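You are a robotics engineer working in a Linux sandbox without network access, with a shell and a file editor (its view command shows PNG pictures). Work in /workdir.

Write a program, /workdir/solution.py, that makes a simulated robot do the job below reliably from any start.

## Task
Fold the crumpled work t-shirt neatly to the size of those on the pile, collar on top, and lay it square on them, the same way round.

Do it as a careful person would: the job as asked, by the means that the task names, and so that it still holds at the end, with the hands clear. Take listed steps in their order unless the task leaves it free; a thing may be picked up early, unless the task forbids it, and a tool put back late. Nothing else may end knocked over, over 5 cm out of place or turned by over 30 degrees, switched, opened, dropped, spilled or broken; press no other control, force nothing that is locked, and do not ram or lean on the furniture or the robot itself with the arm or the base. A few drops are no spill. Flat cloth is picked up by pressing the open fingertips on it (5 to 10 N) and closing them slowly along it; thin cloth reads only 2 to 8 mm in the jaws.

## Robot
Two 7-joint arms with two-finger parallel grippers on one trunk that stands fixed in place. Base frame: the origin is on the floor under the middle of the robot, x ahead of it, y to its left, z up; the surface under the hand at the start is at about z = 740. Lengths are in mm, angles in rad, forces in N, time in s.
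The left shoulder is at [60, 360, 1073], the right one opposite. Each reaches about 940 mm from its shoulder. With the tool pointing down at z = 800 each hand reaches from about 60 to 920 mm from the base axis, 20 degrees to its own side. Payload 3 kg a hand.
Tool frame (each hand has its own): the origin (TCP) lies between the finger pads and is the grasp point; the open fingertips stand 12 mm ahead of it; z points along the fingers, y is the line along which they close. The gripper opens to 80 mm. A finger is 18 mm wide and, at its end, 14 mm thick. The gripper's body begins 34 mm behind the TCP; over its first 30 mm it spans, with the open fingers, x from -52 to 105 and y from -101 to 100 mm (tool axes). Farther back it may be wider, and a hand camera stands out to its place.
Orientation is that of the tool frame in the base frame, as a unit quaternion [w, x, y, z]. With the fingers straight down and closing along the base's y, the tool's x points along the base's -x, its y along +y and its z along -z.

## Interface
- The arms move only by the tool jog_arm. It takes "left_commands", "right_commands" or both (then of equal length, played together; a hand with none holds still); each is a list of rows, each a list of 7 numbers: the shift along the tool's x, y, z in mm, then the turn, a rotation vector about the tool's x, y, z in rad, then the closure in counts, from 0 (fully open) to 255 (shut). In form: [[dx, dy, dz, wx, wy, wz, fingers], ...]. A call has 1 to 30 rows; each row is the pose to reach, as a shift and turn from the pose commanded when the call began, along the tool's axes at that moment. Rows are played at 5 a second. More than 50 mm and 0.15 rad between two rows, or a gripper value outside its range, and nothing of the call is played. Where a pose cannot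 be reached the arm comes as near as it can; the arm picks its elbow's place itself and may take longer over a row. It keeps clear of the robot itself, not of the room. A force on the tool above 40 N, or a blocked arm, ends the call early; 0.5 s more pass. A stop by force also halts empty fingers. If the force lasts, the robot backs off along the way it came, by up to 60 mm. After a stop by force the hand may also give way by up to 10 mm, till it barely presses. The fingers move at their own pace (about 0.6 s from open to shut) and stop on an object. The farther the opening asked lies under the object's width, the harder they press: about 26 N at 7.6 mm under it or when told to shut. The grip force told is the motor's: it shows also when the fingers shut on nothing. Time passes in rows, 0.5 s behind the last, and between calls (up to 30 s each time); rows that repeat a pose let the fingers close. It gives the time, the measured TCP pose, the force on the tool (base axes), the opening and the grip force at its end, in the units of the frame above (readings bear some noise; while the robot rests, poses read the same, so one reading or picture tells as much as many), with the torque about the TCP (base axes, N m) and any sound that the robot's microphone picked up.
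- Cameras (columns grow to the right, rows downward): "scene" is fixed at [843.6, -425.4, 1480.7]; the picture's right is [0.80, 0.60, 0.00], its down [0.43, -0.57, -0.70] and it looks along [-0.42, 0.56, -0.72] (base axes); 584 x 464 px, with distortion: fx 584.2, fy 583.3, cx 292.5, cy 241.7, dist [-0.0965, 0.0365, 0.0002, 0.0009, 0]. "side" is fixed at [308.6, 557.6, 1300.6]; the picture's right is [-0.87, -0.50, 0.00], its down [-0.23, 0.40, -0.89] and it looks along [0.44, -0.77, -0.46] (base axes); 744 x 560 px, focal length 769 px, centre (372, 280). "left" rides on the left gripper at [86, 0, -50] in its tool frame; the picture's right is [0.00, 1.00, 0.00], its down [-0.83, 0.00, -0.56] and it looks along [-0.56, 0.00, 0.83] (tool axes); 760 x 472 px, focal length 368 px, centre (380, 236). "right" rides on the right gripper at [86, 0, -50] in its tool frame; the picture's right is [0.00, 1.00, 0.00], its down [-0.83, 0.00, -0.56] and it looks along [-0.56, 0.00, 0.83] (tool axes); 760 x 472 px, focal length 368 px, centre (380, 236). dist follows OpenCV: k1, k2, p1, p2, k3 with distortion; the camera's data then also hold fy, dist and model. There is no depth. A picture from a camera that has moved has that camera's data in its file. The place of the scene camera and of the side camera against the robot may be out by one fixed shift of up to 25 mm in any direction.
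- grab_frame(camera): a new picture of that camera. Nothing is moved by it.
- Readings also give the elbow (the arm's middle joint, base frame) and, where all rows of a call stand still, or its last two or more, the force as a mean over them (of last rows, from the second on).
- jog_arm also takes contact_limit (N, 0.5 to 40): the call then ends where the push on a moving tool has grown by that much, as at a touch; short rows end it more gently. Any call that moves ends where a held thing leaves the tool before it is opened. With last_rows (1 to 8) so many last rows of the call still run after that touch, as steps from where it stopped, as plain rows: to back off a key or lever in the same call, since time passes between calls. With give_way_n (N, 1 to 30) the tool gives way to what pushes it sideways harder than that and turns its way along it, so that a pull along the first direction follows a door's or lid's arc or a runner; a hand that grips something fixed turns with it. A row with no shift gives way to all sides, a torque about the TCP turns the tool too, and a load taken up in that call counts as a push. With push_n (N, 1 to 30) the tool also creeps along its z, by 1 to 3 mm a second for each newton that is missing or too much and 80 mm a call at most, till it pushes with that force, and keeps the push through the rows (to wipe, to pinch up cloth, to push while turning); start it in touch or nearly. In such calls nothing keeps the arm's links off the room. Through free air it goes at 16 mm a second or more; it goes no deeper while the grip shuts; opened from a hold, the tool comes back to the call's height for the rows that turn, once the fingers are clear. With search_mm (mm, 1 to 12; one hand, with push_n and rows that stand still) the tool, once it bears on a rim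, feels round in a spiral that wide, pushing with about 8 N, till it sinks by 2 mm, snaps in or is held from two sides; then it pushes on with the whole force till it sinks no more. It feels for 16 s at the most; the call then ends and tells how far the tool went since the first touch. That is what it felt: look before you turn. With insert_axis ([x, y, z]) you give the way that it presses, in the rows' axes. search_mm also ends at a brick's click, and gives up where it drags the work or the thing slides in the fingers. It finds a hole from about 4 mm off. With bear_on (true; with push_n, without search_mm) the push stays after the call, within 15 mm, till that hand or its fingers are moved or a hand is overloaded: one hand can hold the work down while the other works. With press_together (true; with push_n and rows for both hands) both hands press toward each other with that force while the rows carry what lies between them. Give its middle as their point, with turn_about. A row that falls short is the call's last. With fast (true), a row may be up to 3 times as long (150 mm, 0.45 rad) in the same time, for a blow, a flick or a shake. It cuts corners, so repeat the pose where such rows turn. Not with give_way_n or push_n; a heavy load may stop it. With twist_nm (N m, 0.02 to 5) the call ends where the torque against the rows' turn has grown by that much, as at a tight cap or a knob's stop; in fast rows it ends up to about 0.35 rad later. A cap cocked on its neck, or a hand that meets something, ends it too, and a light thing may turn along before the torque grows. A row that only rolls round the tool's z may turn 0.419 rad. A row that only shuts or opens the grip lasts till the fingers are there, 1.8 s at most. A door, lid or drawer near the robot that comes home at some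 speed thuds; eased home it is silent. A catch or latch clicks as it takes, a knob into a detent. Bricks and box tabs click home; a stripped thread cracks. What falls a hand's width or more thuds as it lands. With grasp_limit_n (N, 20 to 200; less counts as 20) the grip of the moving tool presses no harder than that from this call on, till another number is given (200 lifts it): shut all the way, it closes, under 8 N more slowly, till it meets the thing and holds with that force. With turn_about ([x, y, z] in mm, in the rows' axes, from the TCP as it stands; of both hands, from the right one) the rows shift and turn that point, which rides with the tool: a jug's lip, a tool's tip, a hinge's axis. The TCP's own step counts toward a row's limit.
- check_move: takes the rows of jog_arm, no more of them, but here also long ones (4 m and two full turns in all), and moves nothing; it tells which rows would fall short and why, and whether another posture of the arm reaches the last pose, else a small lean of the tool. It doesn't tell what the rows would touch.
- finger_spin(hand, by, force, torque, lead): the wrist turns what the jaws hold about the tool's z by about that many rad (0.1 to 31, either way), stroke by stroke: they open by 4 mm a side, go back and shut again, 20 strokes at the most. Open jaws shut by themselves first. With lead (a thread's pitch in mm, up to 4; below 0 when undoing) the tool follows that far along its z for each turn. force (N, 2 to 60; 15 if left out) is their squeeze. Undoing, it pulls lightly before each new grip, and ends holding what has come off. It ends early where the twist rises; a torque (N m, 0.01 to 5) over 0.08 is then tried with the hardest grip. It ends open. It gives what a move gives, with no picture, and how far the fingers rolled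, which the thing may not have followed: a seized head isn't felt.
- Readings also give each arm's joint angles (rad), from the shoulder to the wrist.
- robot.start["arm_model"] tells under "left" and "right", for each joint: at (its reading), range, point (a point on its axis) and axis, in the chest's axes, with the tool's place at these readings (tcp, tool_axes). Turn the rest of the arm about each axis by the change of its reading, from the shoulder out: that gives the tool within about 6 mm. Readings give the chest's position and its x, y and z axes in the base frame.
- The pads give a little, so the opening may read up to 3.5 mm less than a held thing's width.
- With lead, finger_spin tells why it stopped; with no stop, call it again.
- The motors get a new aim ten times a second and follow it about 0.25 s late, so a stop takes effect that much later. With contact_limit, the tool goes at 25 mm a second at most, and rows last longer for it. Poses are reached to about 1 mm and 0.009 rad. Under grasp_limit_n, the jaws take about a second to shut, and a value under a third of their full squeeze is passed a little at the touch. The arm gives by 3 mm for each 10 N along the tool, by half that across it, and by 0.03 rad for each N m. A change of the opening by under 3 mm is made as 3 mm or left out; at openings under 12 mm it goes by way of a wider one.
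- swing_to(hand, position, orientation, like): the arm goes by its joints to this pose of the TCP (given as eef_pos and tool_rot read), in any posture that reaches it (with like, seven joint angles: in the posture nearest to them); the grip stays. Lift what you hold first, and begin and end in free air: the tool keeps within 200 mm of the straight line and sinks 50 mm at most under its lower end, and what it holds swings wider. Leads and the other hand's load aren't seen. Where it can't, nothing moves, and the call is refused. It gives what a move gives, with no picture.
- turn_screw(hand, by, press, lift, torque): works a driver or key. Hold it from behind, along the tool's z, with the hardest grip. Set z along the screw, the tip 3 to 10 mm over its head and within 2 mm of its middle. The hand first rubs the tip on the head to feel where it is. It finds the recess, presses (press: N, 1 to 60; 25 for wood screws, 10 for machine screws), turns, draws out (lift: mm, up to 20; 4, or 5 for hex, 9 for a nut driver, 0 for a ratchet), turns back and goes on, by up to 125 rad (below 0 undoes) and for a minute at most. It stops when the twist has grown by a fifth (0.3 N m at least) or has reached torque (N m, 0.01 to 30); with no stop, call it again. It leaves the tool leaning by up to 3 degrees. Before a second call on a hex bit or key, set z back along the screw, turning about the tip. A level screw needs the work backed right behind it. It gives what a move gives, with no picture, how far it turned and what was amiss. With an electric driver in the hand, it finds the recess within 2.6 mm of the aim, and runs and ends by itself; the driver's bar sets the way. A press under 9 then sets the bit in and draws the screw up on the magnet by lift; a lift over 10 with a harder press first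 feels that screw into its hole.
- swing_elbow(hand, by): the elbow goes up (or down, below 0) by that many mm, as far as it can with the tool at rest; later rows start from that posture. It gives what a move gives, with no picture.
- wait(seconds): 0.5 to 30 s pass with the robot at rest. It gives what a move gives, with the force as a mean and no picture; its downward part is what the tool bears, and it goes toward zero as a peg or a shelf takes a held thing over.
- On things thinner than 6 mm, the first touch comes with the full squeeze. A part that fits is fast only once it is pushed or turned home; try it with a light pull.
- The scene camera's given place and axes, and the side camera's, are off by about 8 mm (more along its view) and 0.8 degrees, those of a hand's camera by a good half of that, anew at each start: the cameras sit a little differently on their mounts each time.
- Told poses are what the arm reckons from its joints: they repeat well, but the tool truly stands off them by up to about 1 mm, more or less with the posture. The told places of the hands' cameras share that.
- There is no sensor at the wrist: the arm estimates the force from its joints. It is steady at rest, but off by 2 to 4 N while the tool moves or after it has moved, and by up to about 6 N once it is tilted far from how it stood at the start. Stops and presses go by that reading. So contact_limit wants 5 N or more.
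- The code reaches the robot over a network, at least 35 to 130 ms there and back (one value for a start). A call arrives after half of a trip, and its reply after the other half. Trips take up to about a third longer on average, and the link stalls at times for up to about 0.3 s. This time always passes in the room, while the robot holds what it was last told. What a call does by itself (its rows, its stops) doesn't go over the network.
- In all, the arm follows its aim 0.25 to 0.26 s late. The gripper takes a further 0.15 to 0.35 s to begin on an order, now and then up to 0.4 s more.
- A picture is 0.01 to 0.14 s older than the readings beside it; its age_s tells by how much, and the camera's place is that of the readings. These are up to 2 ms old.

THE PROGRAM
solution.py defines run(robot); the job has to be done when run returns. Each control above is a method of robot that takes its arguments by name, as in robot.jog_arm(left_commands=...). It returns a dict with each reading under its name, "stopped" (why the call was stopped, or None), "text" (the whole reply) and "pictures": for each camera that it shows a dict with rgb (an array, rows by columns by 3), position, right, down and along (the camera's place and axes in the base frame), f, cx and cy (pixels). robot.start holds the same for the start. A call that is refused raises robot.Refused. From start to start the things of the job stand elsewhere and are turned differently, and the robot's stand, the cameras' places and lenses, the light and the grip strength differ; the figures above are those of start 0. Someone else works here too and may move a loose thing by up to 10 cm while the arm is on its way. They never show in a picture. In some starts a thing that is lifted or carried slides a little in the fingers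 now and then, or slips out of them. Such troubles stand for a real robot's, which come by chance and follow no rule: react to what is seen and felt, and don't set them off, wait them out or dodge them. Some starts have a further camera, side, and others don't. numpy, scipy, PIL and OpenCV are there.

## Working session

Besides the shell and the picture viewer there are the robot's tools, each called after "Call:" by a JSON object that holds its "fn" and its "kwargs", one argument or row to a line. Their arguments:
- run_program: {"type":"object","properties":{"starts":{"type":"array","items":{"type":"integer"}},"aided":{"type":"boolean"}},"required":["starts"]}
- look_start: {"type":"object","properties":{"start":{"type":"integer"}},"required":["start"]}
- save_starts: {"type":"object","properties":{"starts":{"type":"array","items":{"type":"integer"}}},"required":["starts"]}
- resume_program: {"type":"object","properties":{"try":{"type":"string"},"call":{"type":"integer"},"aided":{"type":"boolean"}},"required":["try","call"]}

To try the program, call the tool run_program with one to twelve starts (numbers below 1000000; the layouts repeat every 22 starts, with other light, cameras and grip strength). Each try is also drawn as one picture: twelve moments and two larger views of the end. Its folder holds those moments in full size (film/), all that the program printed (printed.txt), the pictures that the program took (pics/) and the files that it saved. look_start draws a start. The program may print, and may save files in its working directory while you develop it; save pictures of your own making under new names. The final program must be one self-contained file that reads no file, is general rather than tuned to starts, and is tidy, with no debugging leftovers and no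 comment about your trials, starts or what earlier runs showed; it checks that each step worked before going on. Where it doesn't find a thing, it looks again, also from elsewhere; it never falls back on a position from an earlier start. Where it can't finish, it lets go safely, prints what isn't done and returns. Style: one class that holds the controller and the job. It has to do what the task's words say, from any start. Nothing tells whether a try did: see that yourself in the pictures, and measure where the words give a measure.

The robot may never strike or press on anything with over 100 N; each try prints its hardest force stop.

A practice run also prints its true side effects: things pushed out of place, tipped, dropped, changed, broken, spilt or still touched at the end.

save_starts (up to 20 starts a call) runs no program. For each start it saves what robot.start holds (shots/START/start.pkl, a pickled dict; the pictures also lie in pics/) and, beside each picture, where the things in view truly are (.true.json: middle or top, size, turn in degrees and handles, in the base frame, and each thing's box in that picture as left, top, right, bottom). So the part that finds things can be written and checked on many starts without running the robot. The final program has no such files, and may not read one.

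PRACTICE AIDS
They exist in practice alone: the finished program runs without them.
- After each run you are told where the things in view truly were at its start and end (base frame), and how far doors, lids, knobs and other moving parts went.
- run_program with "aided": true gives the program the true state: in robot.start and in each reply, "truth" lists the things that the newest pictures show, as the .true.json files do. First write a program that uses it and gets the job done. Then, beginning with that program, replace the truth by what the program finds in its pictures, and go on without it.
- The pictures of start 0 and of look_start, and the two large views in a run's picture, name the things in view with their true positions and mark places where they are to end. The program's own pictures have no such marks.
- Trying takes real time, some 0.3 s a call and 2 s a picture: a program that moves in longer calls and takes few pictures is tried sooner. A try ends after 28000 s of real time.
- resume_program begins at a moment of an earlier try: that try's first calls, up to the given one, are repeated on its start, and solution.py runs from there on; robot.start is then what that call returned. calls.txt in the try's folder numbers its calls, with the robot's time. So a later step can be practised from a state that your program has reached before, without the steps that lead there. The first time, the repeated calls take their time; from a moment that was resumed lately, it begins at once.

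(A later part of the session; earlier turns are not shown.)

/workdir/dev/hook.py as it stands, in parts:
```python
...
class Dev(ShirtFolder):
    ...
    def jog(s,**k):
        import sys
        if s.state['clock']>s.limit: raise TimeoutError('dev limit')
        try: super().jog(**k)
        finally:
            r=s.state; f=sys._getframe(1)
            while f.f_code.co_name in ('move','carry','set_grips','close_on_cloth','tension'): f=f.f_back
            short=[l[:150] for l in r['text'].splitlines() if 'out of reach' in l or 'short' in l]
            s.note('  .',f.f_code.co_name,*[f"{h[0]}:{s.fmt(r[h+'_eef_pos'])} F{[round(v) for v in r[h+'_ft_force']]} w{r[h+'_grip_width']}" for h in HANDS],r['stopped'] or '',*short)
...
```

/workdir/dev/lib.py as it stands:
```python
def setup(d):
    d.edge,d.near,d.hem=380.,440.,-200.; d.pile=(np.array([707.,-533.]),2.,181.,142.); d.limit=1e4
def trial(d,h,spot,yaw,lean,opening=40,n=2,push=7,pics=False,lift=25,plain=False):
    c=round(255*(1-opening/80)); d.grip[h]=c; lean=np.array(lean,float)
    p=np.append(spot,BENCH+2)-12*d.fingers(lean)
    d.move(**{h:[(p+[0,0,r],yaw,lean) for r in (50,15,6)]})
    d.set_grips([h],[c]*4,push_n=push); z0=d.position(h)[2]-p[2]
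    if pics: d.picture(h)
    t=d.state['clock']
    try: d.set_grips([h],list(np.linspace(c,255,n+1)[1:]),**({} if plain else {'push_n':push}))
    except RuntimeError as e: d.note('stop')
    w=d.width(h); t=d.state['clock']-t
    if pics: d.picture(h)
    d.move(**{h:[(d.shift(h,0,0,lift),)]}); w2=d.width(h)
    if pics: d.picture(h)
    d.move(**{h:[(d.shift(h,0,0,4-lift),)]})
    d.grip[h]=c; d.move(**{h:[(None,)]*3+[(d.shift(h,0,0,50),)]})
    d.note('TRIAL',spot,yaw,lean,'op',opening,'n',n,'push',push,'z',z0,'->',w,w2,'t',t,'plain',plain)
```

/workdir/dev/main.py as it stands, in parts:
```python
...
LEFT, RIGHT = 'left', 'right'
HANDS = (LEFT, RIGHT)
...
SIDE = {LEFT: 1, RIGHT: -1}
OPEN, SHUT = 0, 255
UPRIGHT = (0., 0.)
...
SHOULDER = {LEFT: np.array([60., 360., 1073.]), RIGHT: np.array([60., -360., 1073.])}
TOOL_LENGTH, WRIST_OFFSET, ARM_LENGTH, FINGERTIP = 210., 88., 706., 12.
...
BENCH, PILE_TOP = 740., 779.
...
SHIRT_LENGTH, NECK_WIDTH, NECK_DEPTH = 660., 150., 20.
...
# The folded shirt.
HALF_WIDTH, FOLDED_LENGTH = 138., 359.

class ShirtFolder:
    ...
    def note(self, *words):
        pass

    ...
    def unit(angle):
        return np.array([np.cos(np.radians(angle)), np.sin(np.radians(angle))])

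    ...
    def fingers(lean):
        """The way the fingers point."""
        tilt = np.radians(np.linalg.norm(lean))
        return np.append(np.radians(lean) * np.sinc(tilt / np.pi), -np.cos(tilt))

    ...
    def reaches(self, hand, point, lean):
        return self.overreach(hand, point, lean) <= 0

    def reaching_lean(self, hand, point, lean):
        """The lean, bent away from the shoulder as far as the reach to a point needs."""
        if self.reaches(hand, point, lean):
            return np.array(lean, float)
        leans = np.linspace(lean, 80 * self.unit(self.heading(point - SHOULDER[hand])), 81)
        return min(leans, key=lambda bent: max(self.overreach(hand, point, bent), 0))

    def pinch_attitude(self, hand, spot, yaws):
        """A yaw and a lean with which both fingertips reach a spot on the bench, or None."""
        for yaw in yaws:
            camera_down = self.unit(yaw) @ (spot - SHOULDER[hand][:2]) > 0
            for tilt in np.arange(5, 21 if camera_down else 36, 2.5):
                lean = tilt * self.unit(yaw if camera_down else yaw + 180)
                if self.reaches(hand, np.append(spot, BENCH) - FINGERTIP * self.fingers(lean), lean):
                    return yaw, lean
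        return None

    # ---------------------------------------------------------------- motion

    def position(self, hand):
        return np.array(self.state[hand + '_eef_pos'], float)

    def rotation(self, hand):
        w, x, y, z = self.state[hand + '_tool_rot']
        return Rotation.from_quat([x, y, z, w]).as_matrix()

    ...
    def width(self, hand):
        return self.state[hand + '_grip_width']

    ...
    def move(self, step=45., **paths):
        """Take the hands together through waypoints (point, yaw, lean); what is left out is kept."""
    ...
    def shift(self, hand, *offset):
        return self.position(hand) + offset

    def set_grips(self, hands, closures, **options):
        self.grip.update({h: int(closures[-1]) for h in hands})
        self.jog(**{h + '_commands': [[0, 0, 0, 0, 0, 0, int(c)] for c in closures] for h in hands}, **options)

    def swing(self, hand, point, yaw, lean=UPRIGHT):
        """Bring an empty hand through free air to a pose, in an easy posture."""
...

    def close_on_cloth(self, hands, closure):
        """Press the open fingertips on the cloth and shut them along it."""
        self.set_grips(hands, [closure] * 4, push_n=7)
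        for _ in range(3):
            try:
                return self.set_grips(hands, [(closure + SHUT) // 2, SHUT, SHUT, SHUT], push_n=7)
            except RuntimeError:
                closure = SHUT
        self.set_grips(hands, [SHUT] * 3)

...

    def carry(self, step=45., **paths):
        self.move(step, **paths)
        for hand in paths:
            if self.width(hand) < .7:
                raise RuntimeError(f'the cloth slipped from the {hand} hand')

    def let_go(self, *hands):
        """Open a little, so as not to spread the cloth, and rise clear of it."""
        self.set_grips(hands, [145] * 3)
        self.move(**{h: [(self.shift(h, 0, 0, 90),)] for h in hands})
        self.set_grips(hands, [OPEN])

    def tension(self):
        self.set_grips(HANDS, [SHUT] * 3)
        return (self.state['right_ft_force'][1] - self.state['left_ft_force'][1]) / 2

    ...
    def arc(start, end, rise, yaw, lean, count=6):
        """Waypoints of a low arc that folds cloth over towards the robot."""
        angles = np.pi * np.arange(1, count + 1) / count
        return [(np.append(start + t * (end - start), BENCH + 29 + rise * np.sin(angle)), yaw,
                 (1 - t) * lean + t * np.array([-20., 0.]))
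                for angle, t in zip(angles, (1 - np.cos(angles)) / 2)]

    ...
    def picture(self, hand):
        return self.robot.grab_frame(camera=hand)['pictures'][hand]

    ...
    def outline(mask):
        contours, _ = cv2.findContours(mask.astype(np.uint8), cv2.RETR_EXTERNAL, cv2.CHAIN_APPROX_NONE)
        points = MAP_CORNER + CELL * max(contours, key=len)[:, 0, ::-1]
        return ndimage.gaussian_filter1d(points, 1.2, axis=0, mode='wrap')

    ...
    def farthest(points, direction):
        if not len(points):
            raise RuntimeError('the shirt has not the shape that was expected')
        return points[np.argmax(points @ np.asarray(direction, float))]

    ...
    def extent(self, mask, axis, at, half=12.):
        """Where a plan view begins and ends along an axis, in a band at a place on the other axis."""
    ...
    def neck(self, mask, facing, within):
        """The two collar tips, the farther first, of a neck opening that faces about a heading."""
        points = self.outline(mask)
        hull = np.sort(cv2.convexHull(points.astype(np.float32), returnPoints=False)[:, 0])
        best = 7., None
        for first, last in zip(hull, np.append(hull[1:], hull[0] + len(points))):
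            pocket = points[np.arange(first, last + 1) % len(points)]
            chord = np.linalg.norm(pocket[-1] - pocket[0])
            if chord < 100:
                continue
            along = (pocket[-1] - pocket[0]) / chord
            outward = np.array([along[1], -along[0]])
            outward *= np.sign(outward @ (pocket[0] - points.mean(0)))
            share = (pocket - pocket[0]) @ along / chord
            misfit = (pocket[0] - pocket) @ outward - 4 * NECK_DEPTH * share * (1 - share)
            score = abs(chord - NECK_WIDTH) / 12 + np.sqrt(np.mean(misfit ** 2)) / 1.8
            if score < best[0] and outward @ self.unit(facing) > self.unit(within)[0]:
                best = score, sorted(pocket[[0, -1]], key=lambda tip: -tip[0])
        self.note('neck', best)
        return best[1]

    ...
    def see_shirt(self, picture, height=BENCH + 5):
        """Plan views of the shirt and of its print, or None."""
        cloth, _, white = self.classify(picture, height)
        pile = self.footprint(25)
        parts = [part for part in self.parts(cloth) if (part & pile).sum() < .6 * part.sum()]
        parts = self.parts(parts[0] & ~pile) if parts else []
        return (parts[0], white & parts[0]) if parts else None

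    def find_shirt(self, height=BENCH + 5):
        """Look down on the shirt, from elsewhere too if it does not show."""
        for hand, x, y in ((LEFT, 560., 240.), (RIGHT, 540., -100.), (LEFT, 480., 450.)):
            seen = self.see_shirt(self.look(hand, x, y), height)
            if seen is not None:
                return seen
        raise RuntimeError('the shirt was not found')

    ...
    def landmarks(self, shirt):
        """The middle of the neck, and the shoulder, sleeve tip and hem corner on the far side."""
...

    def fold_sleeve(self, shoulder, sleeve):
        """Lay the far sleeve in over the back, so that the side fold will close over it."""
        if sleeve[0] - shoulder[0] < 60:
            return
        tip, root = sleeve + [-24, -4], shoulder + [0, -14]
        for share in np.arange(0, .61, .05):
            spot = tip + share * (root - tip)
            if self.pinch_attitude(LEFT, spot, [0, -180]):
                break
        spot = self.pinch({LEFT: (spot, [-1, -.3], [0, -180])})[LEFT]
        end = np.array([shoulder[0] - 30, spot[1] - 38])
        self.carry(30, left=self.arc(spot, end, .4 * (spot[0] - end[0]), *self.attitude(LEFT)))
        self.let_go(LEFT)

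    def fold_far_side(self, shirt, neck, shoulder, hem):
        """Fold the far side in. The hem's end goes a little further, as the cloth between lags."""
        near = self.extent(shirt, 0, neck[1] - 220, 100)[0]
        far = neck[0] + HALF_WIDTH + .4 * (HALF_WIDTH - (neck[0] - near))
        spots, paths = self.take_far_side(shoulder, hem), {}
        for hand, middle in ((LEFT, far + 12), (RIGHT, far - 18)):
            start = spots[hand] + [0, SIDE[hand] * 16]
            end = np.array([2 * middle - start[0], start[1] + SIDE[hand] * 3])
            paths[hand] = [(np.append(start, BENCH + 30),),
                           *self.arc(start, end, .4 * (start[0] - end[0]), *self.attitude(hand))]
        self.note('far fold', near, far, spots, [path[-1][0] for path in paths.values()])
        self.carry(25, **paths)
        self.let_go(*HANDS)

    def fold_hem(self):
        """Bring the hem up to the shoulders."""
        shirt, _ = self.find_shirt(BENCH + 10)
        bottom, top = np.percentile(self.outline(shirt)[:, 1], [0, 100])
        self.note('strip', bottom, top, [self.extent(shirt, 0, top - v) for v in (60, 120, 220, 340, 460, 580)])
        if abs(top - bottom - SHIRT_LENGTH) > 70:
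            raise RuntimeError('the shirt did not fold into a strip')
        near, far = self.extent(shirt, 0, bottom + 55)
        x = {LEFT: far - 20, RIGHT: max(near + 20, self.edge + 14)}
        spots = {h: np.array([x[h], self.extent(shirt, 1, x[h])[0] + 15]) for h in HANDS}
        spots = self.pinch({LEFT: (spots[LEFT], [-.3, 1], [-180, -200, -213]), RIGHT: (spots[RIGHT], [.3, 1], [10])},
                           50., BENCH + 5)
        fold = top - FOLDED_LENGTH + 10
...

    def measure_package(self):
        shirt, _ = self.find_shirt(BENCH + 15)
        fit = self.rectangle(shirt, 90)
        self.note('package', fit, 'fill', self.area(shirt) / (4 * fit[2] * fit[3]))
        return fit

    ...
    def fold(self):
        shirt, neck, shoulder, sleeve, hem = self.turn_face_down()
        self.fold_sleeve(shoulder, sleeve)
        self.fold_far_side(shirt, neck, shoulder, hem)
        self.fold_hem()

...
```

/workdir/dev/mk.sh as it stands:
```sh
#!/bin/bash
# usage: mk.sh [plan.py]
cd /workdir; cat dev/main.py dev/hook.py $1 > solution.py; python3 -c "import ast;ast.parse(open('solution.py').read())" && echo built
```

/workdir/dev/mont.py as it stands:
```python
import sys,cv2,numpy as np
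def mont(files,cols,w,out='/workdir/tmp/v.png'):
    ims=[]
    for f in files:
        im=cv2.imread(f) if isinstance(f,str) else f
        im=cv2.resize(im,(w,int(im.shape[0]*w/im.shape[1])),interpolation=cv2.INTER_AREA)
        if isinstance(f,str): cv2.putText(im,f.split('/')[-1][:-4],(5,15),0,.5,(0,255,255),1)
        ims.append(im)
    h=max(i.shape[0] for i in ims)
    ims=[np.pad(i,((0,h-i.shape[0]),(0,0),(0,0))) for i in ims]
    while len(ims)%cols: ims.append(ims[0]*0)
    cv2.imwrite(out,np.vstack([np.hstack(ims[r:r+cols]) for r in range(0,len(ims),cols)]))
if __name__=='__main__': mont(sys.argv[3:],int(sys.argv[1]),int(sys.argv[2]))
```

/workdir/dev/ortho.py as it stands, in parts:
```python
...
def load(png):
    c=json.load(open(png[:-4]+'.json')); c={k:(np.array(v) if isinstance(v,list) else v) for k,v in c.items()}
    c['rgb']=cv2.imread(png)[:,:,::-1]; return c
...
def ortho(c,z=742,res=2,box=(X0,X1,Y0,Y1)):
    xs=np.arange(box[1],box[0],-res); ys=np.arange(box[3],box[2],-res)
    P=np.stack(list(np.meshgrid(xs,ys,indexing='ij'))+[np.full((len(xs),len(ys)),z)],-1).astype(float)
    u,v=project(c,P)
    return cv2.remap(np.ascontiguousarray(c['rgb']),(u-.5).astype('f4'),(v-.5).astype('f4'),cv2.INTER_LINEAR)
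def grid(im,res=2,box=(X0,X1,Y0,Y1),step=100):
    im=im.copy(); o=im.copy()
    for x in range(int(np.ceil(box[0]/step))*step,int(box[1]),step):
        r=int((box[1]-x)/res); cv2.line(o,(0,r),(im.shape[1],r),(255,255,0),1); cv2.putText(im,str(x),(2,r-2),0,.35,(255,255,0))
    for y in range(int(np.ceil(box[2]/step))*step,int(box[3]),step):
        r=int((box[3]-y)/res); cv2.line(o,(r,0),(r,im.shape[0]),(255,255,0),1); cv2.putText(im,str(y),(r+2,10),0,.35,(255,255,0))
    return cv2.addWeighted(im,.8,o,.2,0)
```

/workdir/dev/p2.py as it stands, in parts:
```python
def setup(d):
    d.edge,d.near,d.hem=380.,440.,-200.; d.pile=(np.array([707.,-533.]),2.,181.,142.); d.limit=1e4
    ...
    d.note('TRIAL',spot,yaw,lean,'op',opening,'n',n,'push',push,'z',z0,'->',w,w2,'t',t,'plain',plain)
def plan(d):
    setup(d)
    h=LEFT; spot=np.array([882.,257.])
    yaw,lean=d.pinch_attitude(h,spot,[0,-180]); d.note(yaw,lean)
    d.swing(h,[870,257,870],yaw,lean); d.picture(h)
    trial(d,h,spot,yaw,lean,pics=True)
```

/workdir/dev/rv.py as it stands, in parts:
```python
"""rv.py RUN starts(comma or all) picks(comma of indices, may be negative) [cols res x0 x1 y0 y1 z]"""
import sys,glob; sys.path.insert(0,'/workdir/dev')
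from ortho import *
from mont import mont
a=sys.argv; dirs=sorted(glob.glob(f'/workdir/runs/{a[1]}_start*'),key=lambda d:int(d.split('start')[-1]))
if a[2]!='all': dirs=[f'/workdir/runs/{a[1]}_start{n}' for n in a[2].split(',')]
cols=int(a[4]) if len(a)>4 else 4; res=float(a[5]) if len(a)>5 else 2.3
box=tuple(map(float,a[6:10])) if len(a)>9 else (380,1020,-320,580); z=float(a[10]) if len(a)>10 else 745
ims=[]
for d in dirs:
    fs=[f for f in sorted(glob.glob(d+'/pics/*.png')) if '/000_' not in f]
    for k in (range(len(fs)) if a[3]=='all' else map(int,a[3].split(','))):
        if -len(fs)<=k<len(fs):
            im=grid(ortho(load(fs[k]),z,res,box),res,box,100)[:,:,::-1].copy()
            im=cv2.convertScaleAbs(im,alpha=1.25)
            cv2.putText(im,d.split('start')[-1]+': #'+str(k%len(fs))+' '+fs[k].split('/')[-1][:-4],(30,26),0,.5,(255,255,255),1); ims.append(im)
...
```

View /workdir/tmp/v.png

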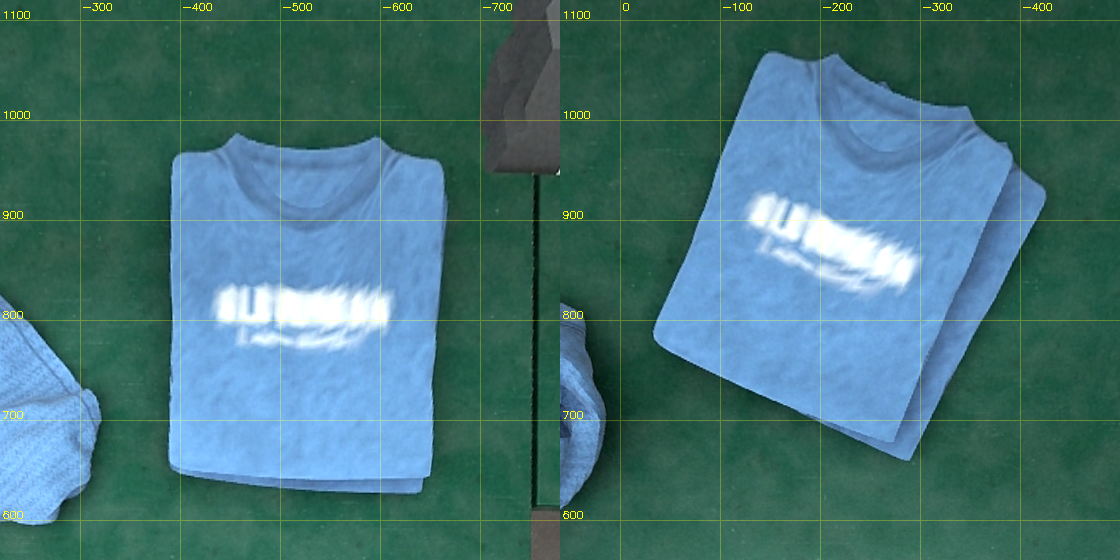

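```bash
cd /workdir && cp dev/main.py dev/main_v2.py && python3 - <<'E'
s=open('dev/main.py').read()
def rep(a,b,new):
    global s
    i=s.index(a); j=s.index(b,i); s=s[:i]+new+s[j:]
rep("    def pinch_attitude(","    # ---------------------------------------------------------------- motion",'''    def pinch_attitude(self, hand, spot, yaws, least_tilt=5.):
        """A yaw and a lean with which both fingertips reach a spot on the bench, or None."""
        for yaw in yaws:
            camera_down = self.unit(yaw) @ (spot - SHOULDER[hand][:2]) > 0
            for tilt in np.arange(least_tilt, 21 if camera_down else 36, 2.5):
                lean = tilt * self.unit(yaw if camera_down else yaw + 180)
                if self.reaches(hand, np.append(spot, BENCH) - FINGERTIP * self.fingers(lean), lean):
                    return yaw, lean
        return None

''')
rep("    def close_on_cloth(","    def carry(",'''    def press(self, hands, closures):
        """Work the fingers while their tips press on the cloth. A fingertip that rubs on the bare
        bench can stop the call, which is then taken up again."""
        for _ in range(3):
            try:
                return self.set_grips(hands, closures, push_n=7)
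            except RuntimeError:
                closures = closures[-1:] * 2
        self.set_grips(hands, closures)

    def pinch(self, targets, opening=40., height=BENCH + 2):
        """Pinch up cloth. For each hand, targets has a spot, the way further into the cloth from
        there, and the choice of attitudes. A hand that catches too little tries again further in."""
        hands, spots = list(targets), {}
        for attempt, enough in enumerate((2., 1.9, 1.2)):
            closure, paths = round(SHUT * (1 - (opening + 8 * attempt) / 80)), {}
            for hand in hands:
                spot, inward, *choice = targets[hand]
                spots[hand] = spot + 7 * attempt * np.asarray(inward) / np.linalg.norm(inward)
                attitude = self.pinch_attitude(hand, spots[hand], *choice)
                if attitude is None:
                    raise RuntimeError(f'the {hand} hand cannot reach the cloth at {spot.round()}')
                point = np.append(spots[hand], height) - FINGERTIP * self.fingers(attitude[1])
                paths[hand] = [(point + [0, 0, rise], *attitude) for rise in (120, 70, 35, 15, 6)]
                self.grip[hand] = closure
            for hand in hands if attempt == 0 else ():
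                self.swing(hand, *paths[hand][0])
            self.move(**{h: paths[h][2 if attempt else 1:] for h in hands})
            self.press(hands, [closure] * 4)
            self.press(hands, [(closure + SHUT) // 2, SHUT, SHUT])
            hands = [h for h in hands if self.width(h) < enough]
            if not hands:
                return spots
            self.note('missed', hands)
            self.grip.update({h: closure for h in hands})
            self.move(**{h: [(self.shift(h, 0, 0, rise),) for rise in (2, 3, 4, 5, 30)] for h in hands})
        raise RuntimeError(f'the {hands[0]} hand did not catch the cloth')

''')
rep("    def let_go(","    def tension(",'''    def let_go(self, *hands):
        """Open a little, so as not to spread the cloth, and rise clear of it."""
        self.set_grips(hands, [145] * 3)
        self.move(**{h: [(self.shift(h, 0, 0, 90),)] for h in hands})

''')
s=s.replace("best = 7., None","best = 5.3, None")
rep("    def fold_sleeve(","    def measure_package(",'''    def fold_sleeve(self, shoulder, sleeve):
        """Lay the far sleeve in over the back, so that the side fold will close over it."""
        if sleeve[0] - shoulder[0] < 60:
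            return
        tip, root = sleeve + [-24, -4], shoulder + [0, -14]
        for share in np.arange(0, .61, .05):
            spot = tip + share * (root - tip)
            if self.pinch_attitude(LEFT, spot, [0, -180]):
                break
        spot = self.pinch({LEFT: (spot, [-1, -.3], [0, -180])})[LEFT]
        end = np.array([shoulder[0] - .4 * (spot[0] - shoulder[0]), spot[1] - 38])
        self.carry(30, left=self.arc(spot, end, .3 * (spot[0] - end[0]), *self.attitude(LEFT)))
        self.let_go(LEFT)

    def fold_far_side(self, neck):
        """Fold the far side in, so that the strip has its width and the neck is in its middle."""
        shirt, _ = self.find_shirt()
        near = self.extent(shirt, 0, neck[1] - 220, 100)[0]
        far = neck[0] + HALF_WIDTH + .5 * (HALF_WIDTH - (neck[0] - near))
        hem = self.farthest(self.outline(shirt), [1, -1.2])
        top = np.array([self.extent(shirt, 0, neck[1] - 85)[1] - 16, neck[1] - 85])
        spots = self.pinch({LEFT: (top, [-1, -.5], [0, -180]), RIGHT: (hem + [-14, 20], [-.4, 1], [0, 180])})
        paths = {}
        for hand, middle in ((LEFT, far + 16), (RIGHT, far + 20)):
            start = spots[hand] + [0, SIDE[hand] * 14]
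            end = np.array([min(2 * middle - start[0], start[0] - 45), start[1]])
            paths[hand] = [(np.append(start, BENCH + 30),),
                           *self.arc(start, end, .35 * (start[0] - end[0]), *self.attitude(hand))]
        self.note('far fold', near, far, spots, [path[-1][0] for path in paths.values()])
        self.carry(25, **paths)
        self.let_go(*HANDS)

    def fold_hem(self):
        """Bring the hem up to the shoulders."""
        shirt, _ = self.find_shirt(BENCH + 10)
        bottom, top = np.percentile(self.outline(shirt)[:, 1], [0, 100])
        self.note('strip', bottom, top, [self.extent(shirt, 0, top - v) for v in (60, 120, 220, 340, 460, 580)])
        if abs(top - bottom - SHIRT_LENGTH) > 70:
            raise RuntimeError('the shirt did not fold into a strip')
        near, far = self.extent(shirt, 0, bottom + 55)
        x = {LEFT: far - 20, RIGHT: max(near + 20, self.edge + 14)}
        spots = {h: np.array([x[h], self.extent(shirt, 1, x[h])[0] + 17]) for h in HANDS}
        spots = self.pinch({LEFT: (spots[LEFT], [-.3, 1], [-180, -200, -213]),
                            RIGHT: (spots[RIGHT], [.3, 1], [15], 20)}, 50., BENCH + 5)
        fold = top - FOLDED_LENGTH + 10
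        flap = {h: fold - spots[h][1] for h in HANDS}
        for height in np.arange(50, 260, 5):
            run = {h: np.sqrt(flap[h] ** 2 - (height - 50) ** 2) for h in HANDS}
            point = np.array([spots[RIGHT][0], fold + run[RIGHT], BENCH + height])
            lean = self.reaching_lean(RIGHT, point, (10, 10))
            if self.reaches(RIGHT, point, lean) and np.linalg.norm(lean) < 25 + .55 * (height - 50):
                break
        self.note('hem fold', spots, fold, run, height, lean)
        paths = {}
        for hand, yaw, lean in ((LEFT, -180, UPRIGHT), (RIGHT, 40, (10, 10))):
            (x, start), end = spots[hand], fold + run[hand]
            paths[hand] = [([x, start + 10, BENCH + 60],), ([x, start + 90, BENCH + 110],),
                           ([x, fold, BENCH + max(115, height)], None, lean),
                           ([x, end - 70, BENCH + max(100, height)], yaw), ([x, end, BENCH + height],)]
        self.carry(30, **paths)
        self.let_go(*HANDS)

''')
s=s.replace("""        self.fold_far_side(shirt, neck, shoulder, hem)""","""        self.fold_far_side(neck)""")
s=s.replace("HALF_WIDTH, FOLDED_LENGTH = 138., 359.","HALF_WIDTH, FOLDED_LENGTH = 140., 363.")
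open('dev/main.py','w').write(s)
s=open('dev/lib.py').read()
open('dev/p2.py','w').write(s+'''def plan(d):
    setup(d)
    shirt,_=d.see_shirt(d.picture(LEFT)); neck,sh,sl,hem=d.landmarks(shirt)
    d.fold_sleeve(sh,sl); d.fold_far_side(neck); d.fold_hem(); d.measure_package()
''')
E
sed -i "s/'close_on_cloth'/'press'/" dev/hook.py; dev/mk.sh dev/p2.py
```

```text
built
```

Call:
{"fn": "resume_program", "kwargs": {
  "try": "045_start18",
  "call": 88,
  "aided": true
}}

```text
start 18: the program ran to its end; ended at 238 s after 24 calls; force stops 0; side effects: none; picture: runs/050_start18/film.png
truly, at the start (base frame, mm): blue work t-shirt middle [530.0, -9.0, 752.0], its own corners (two of the hem, then the upper outer ends) [[483.0, -266.0, 741.0], [630.0, -139.0, 742.0], [595.0, 147.0, 744.0], [510.0, -218.0, 741.0]], the middle of its top edge [632.0, 127.0, 742.0], 33% lying open; folded work t-shirt middle [716.0, -528.0, 769.0], turned -87.0 degrees
truly, at the end (base frame, mm): blue work t-shirt middle [579.0, 158.0, 749.0], its own corners (two of the hem, then the upper outer ends) [[669.0, -208.0, 749.0], [523.0, -182.0, 746.0], [529.0, 340.0, 749.0], [661.0, 283.0, 790.0]], the middle of its top edge [588.0, 452.0, 742.0], 57% lying open; folded work t-shirt middle [716.0, -528.0, 769.0], turned -87.0 degrees; folded work t-shirt middle [721.0, -533.0, 749.0], turned -90.0 degrees
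EXC 238 RuntimeError('the right hand did not reach [ 464. -174.  876.]')
```

```bash
cd /workdir; cat runs/050_start18/log.txt | tail -42 | cut -c1-170; python3 dev/rv.py 050 18 -3,-2,-1 3 1.4 400 900 -260 520 750
```

```text
221 far fold 438 722 {left:[742 385] right:[801 -188]} [[697 399 769] [682 -202 769]]
224   . fold_far_side l:[696 400 768] F[1, -2, 3] w2.2 r:[682 -202 766] F[-1, 1, 0] w3.1 
225   . let_go l:[696 400 766] F[-1, 0, 1] w34.3 r:[682 -204 765] F[-1, 0, 0] w34.1 
226   . let_go l:[697 400 856] F[-1, 1, 0] w34.3 r:[681 -204 855] F[-2, 1, -1] w34.1 
231   T 3 [[669 -208 749] [523 -182 746] [529 340 749] [661 283 790]] neck [588 452 742] open 0.57 top 791 box 
231 strip -214 467 [[444 724] [442 734] [440 740] [438 742] [442 738] [446 732]]
235 swing refused right [464 -174 876] 15 [19.32 5.18]
238   . swing l:[704 -185 875] F[1, -2, 0] w34.3 r:[450 -255 935] F[-1, -2, -2] w50.2  right hand out of reach, approached as far as the arm can: row 9 (row 9: the arm wo
Traceback (most recent call last):
  File "solution.py", line 195, in swing
    self.state = self.robot.swing_to(hand=hand, position=point.tolist(), orientation=[w, x, y, z],
                 ~~~~~~~~~~~~~~~~~~~^^^^^^^^^^^^^^^^^^^^^^^^^^^^^^^^^^^^^^^^^^^^^^^^^^^^^^^^^^^^^^
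Refused: it found no way there; nothing moved

During handling of the above exception, another exception occurred:

Traceback (most recent call last):
  File "solution.py", line 844, in run
    try: plan(d); print('ok',round(d.state['clock']),round(time.time()-d.t0))
         ~~~~^^^
  File "solution.py", line 870, in plan
    d.fold_sleeve(sh,sl); d.fold_far_side(neck); d.fold_hem(); d.measure_package()
                                                 ~~~~~~~~~~^^
  File "solution.py", line 637, in fold_hem
    spots = self.pinch({LEFT: (spots[LEFT], [-.3, 1], [-180, -200, -213]),
  File "solution.py", line 234, in pinch
    self.swing(hand, *paths[hand][0])
    ~~~~~~~~~~^^^^^^^^^^^^^^^^^^^^^^^
  File "solution.py", line 199, in swing
    self.move(**{hand: [(point, yaw, lean)]})
    ~~~~~~~~~^^^^^^^^^^^^^^^^^^^^^^^^^^^^^^^^
  File "solution.py", line 178, in move
    raise RuntimeError(f'the {hand} hand did not reach {part[-1][hand][0].round()}')
RuntimeError: the right hand did not reach [ 464. -174.  876.]
3 views
```

View /workdir/tmp/v.png

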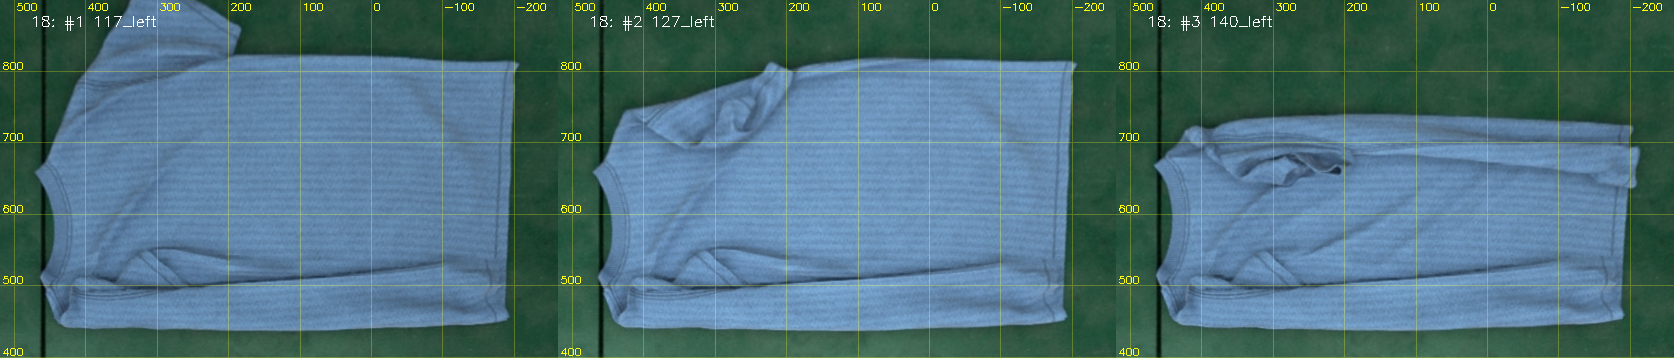

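```bash
cd /workdir && for e in 25 26 27 28 29; do echo "--- e$e"; cat dev/e$e.py | cut -c1-260; done
```

```text
--- e25
def run(robot):
    b=B(robot)
    yl,yr=325,-280
    def both(xl,zl,xr,zr,t=None):
        return ([xl,yl,zl],None if t is None else tool(-90,t,0)),([xr,yr,zr],None if t is None else tool(90,t,0))
    def go(P,**k): b.move(left=[p[0] for p in P],right=[p[1] for p in P],**k)
    go([both(480,1370,480,1385,30),both(880,1370,880,1385,65)],step=45,tag='out')
    b.tpic('side')
    go([both(945,1290,945,1305,70)],step=25,tag='out')
    b.tpic('side')
    go([both(860,1180,860,1195,45),both(520,830,515,835,0),both(390,775,362,775,0)],step=35,tag='lay')
    b.tpic('side')
    go([both(400,800,385,815),both(445,812,440,835),both(490,795,505,800),both(505,772,528,772)],step=20,tag='fold')
    b.let_go(g=150)
    b.look(0)
--- e26
def run(robot):
    b=B(robot)
    R=tool(0,10)
    b.move(left=([780,300,900],R,127),right=([790,-255,900],R,127),tag='pre')
    b.pinch({'left':((790,298),R),'right':((808,-252),R)},opening=40,n=3)
    yl,yr=318,-252
    def both(xl,zl,xr,zr,t=None):
        return ([xl,yl,zl],None if t is None else tool(0,t,0)),([xr,yr,zr],None if t is None else tool(0,t,0))
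    def go(P,**k): b.move(left=[p[0] for p in P],right=[p[1] for p in P],**k)
    go([both(780,850,795,850),both(620,1150,620,1160,20),both(640,1370,640,1385,30)],tag='up')
    b.tension()
    yl=330
    go([both(640,1370,640,1385,30)],step=6); b.tension()
    b.tpic('scene')
    go([both(880,1370,880,1385,65),both(945,1290,945,1305,70)],step=35,tag='out')
    go([both(860,1180,860,1195,45),both(520,830,510,835,0),both(375,775,345,775,0)],step=35,tag='lay')
    b.tpic('side')
    go([both(385,800,368,815),both(430,812,425,840),both(470,795,500,805,-15),both(490,772,525,772,-15)],step=20,tag='fold')
    b.let_go(g=150)
    b.look(0)
--- e27
def run(robot):
    b=B(robot)
    R=tool(0,20); R2=tool(0,10)
    b.move(left=([840,240,900],R,127),right=([780,-262,900],R2,127),tag='pre')
    b.pinch({'left':((885,240),R),'right':((792,-268),R2)},opening=40,n=2)
    b.move(left=b.arc((885,245),(512,265),165,lambda t:tool(0,20-40*t),n=8),right=b.arc((792,-272),(592,-285),85,lambda t:tool(0,10-30*t),n=8),step=30,tag='fold')
    b.let_go(g=150)
    b.look(0)
--- e28
def run(robot):
    b=B(robot)
    R=tool(0,20); R2=tool(0,10)
    b.move(left=([840,240,900],R,127),right=([780,-262,900],R2,127),tag='pre')
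    b.pinch({'left':((885,240),R),'right':((792,-268),R2)},opening=40,n=2)
    b.move(left=b.arc((885,245),(565,272),140,lambda t:tool(0,20-40*t),n=8),right=b.arc((792,-272),(630,-285),70,lambda t:tool(0,10-30*t),n=8),step=30,tag='fold')
    b.let_go(g=150)
    b.look(0)
    RL,RR=tool(90,25,-90),tool(180,0,0)
    b.swing('right',[680,-255,860],RR); b.swing('left',[450,60,900],RL)
    b.move(left=([448,-238,840],),tag='pre')
    if b.pos('left')[1]>-230: return
    b.pinch({'right':((680,-258),RR),'left':((448,-238),RL)},opening=40,n=2,z=745)
    b.move(right=[([680,-265,790],),([680,-325,790],)],left=[([448,-245,790],),([448,-305,790],)],step=20,tag='drag')
    b.tpic('side')
    b.move(right=[([680,-290,830],),([680,-200,860],),([680,100,850],tool(180,25,50)),([680,200,810],tool(180,35,50)),([680,215,795],)],left=[([448,-270,830],),([448,-180,860],),([448,100,850],),([448,185,810],),([448,200,795],)],step=30,tag='over')
    b.tpic('side')
    b.let_go()
    b.swing('left',[430,480,1150],tool(-45)); b.swing('right',[500,0,1320],tool(0,-15))
    b.look(0)
--- e29
def run(robot):
    b=B(robot)
    RL,RR=tool(-179,0,0),tool(20,15,20)
    b.swing('right',[445,-250,900],RR); b.swing('left',[685,-52,840],RL)
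    b.move(right=([445,-52,830],),tag='pre')
    if b.pos('right')[1]<-60: return
    b.pinch({'left':((685,-54),RL),'right':((445,-52),RR)},opening=56,n=3,z=748)
    def pair(x,y,z,a,tl,tr,w=120):
        c,s_=np.cos(np.radians(a)),np.sin(np.radians(a))
        return ([x+w*c,y+w*s_,z],tool(-179+a*.99,*tl)),([x-w*c,y-w*s_,z],tool(20+a*.78,*tr))
    def go(P,**k): b.move(left=[p[0] for p in P],right=[p[1] for p in P],**k)
    go([pair(565,-45,800,0,(0,0),(15,20)),pair(565,0,900,0,(0,0),(20,60)),pair(565,100,1050,10,(0,0),(25,70)),pair(565,130,1170,25,(0,0),(20,60))],step=30,tag='up')
    b.tpic('side')
    go([pair(580,80,1200,55,(0,0),(10,60)),pair(620,0,1200,90,(10,0),(10,0)),pair(850,0,1190,90,(35,0),(35,0))],step=35,tag='turn')
    b.tpic('side')
    go([pair(860,0,1130,90,(35,0),(35,0)),pair(800,0,1060,90,(25,0),(25,0)),pair(520,0,800,90,(0,0),(0,0)),pair(480,0,775,90,(0,0),(0,0))],step=25,tag='lay')
    b.let_go()
    b.look(0)
```

```bash
cd /workdir && python3 - <<'E'
import sys,glob; sys.path.insert(0,'dev')
from ortho import *; from mont import mont
ims=[]
for r in ('037','038','039','042'):
    for f in [f for f in sorted(glob.glob(f'runs/{r}_start1/pics/*right.png')) if '/000' not in f][-3:]:
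        p=load(f)
        if p['position'][2]<1200: continue
        box=(380,930,-360,420); im=grid(ortho(p,750,1.7,box),1.7,box,100)[:,:,::-1].copy(); cv2.putText(im,r+f[-14:],(30,26),0,.5,(255,255,255),1); ims.append(im)
mont([cv2.convertScaleAbs(i,alpha=1.3) for i in ims],4,458)
E
```

```text
(no output)
```

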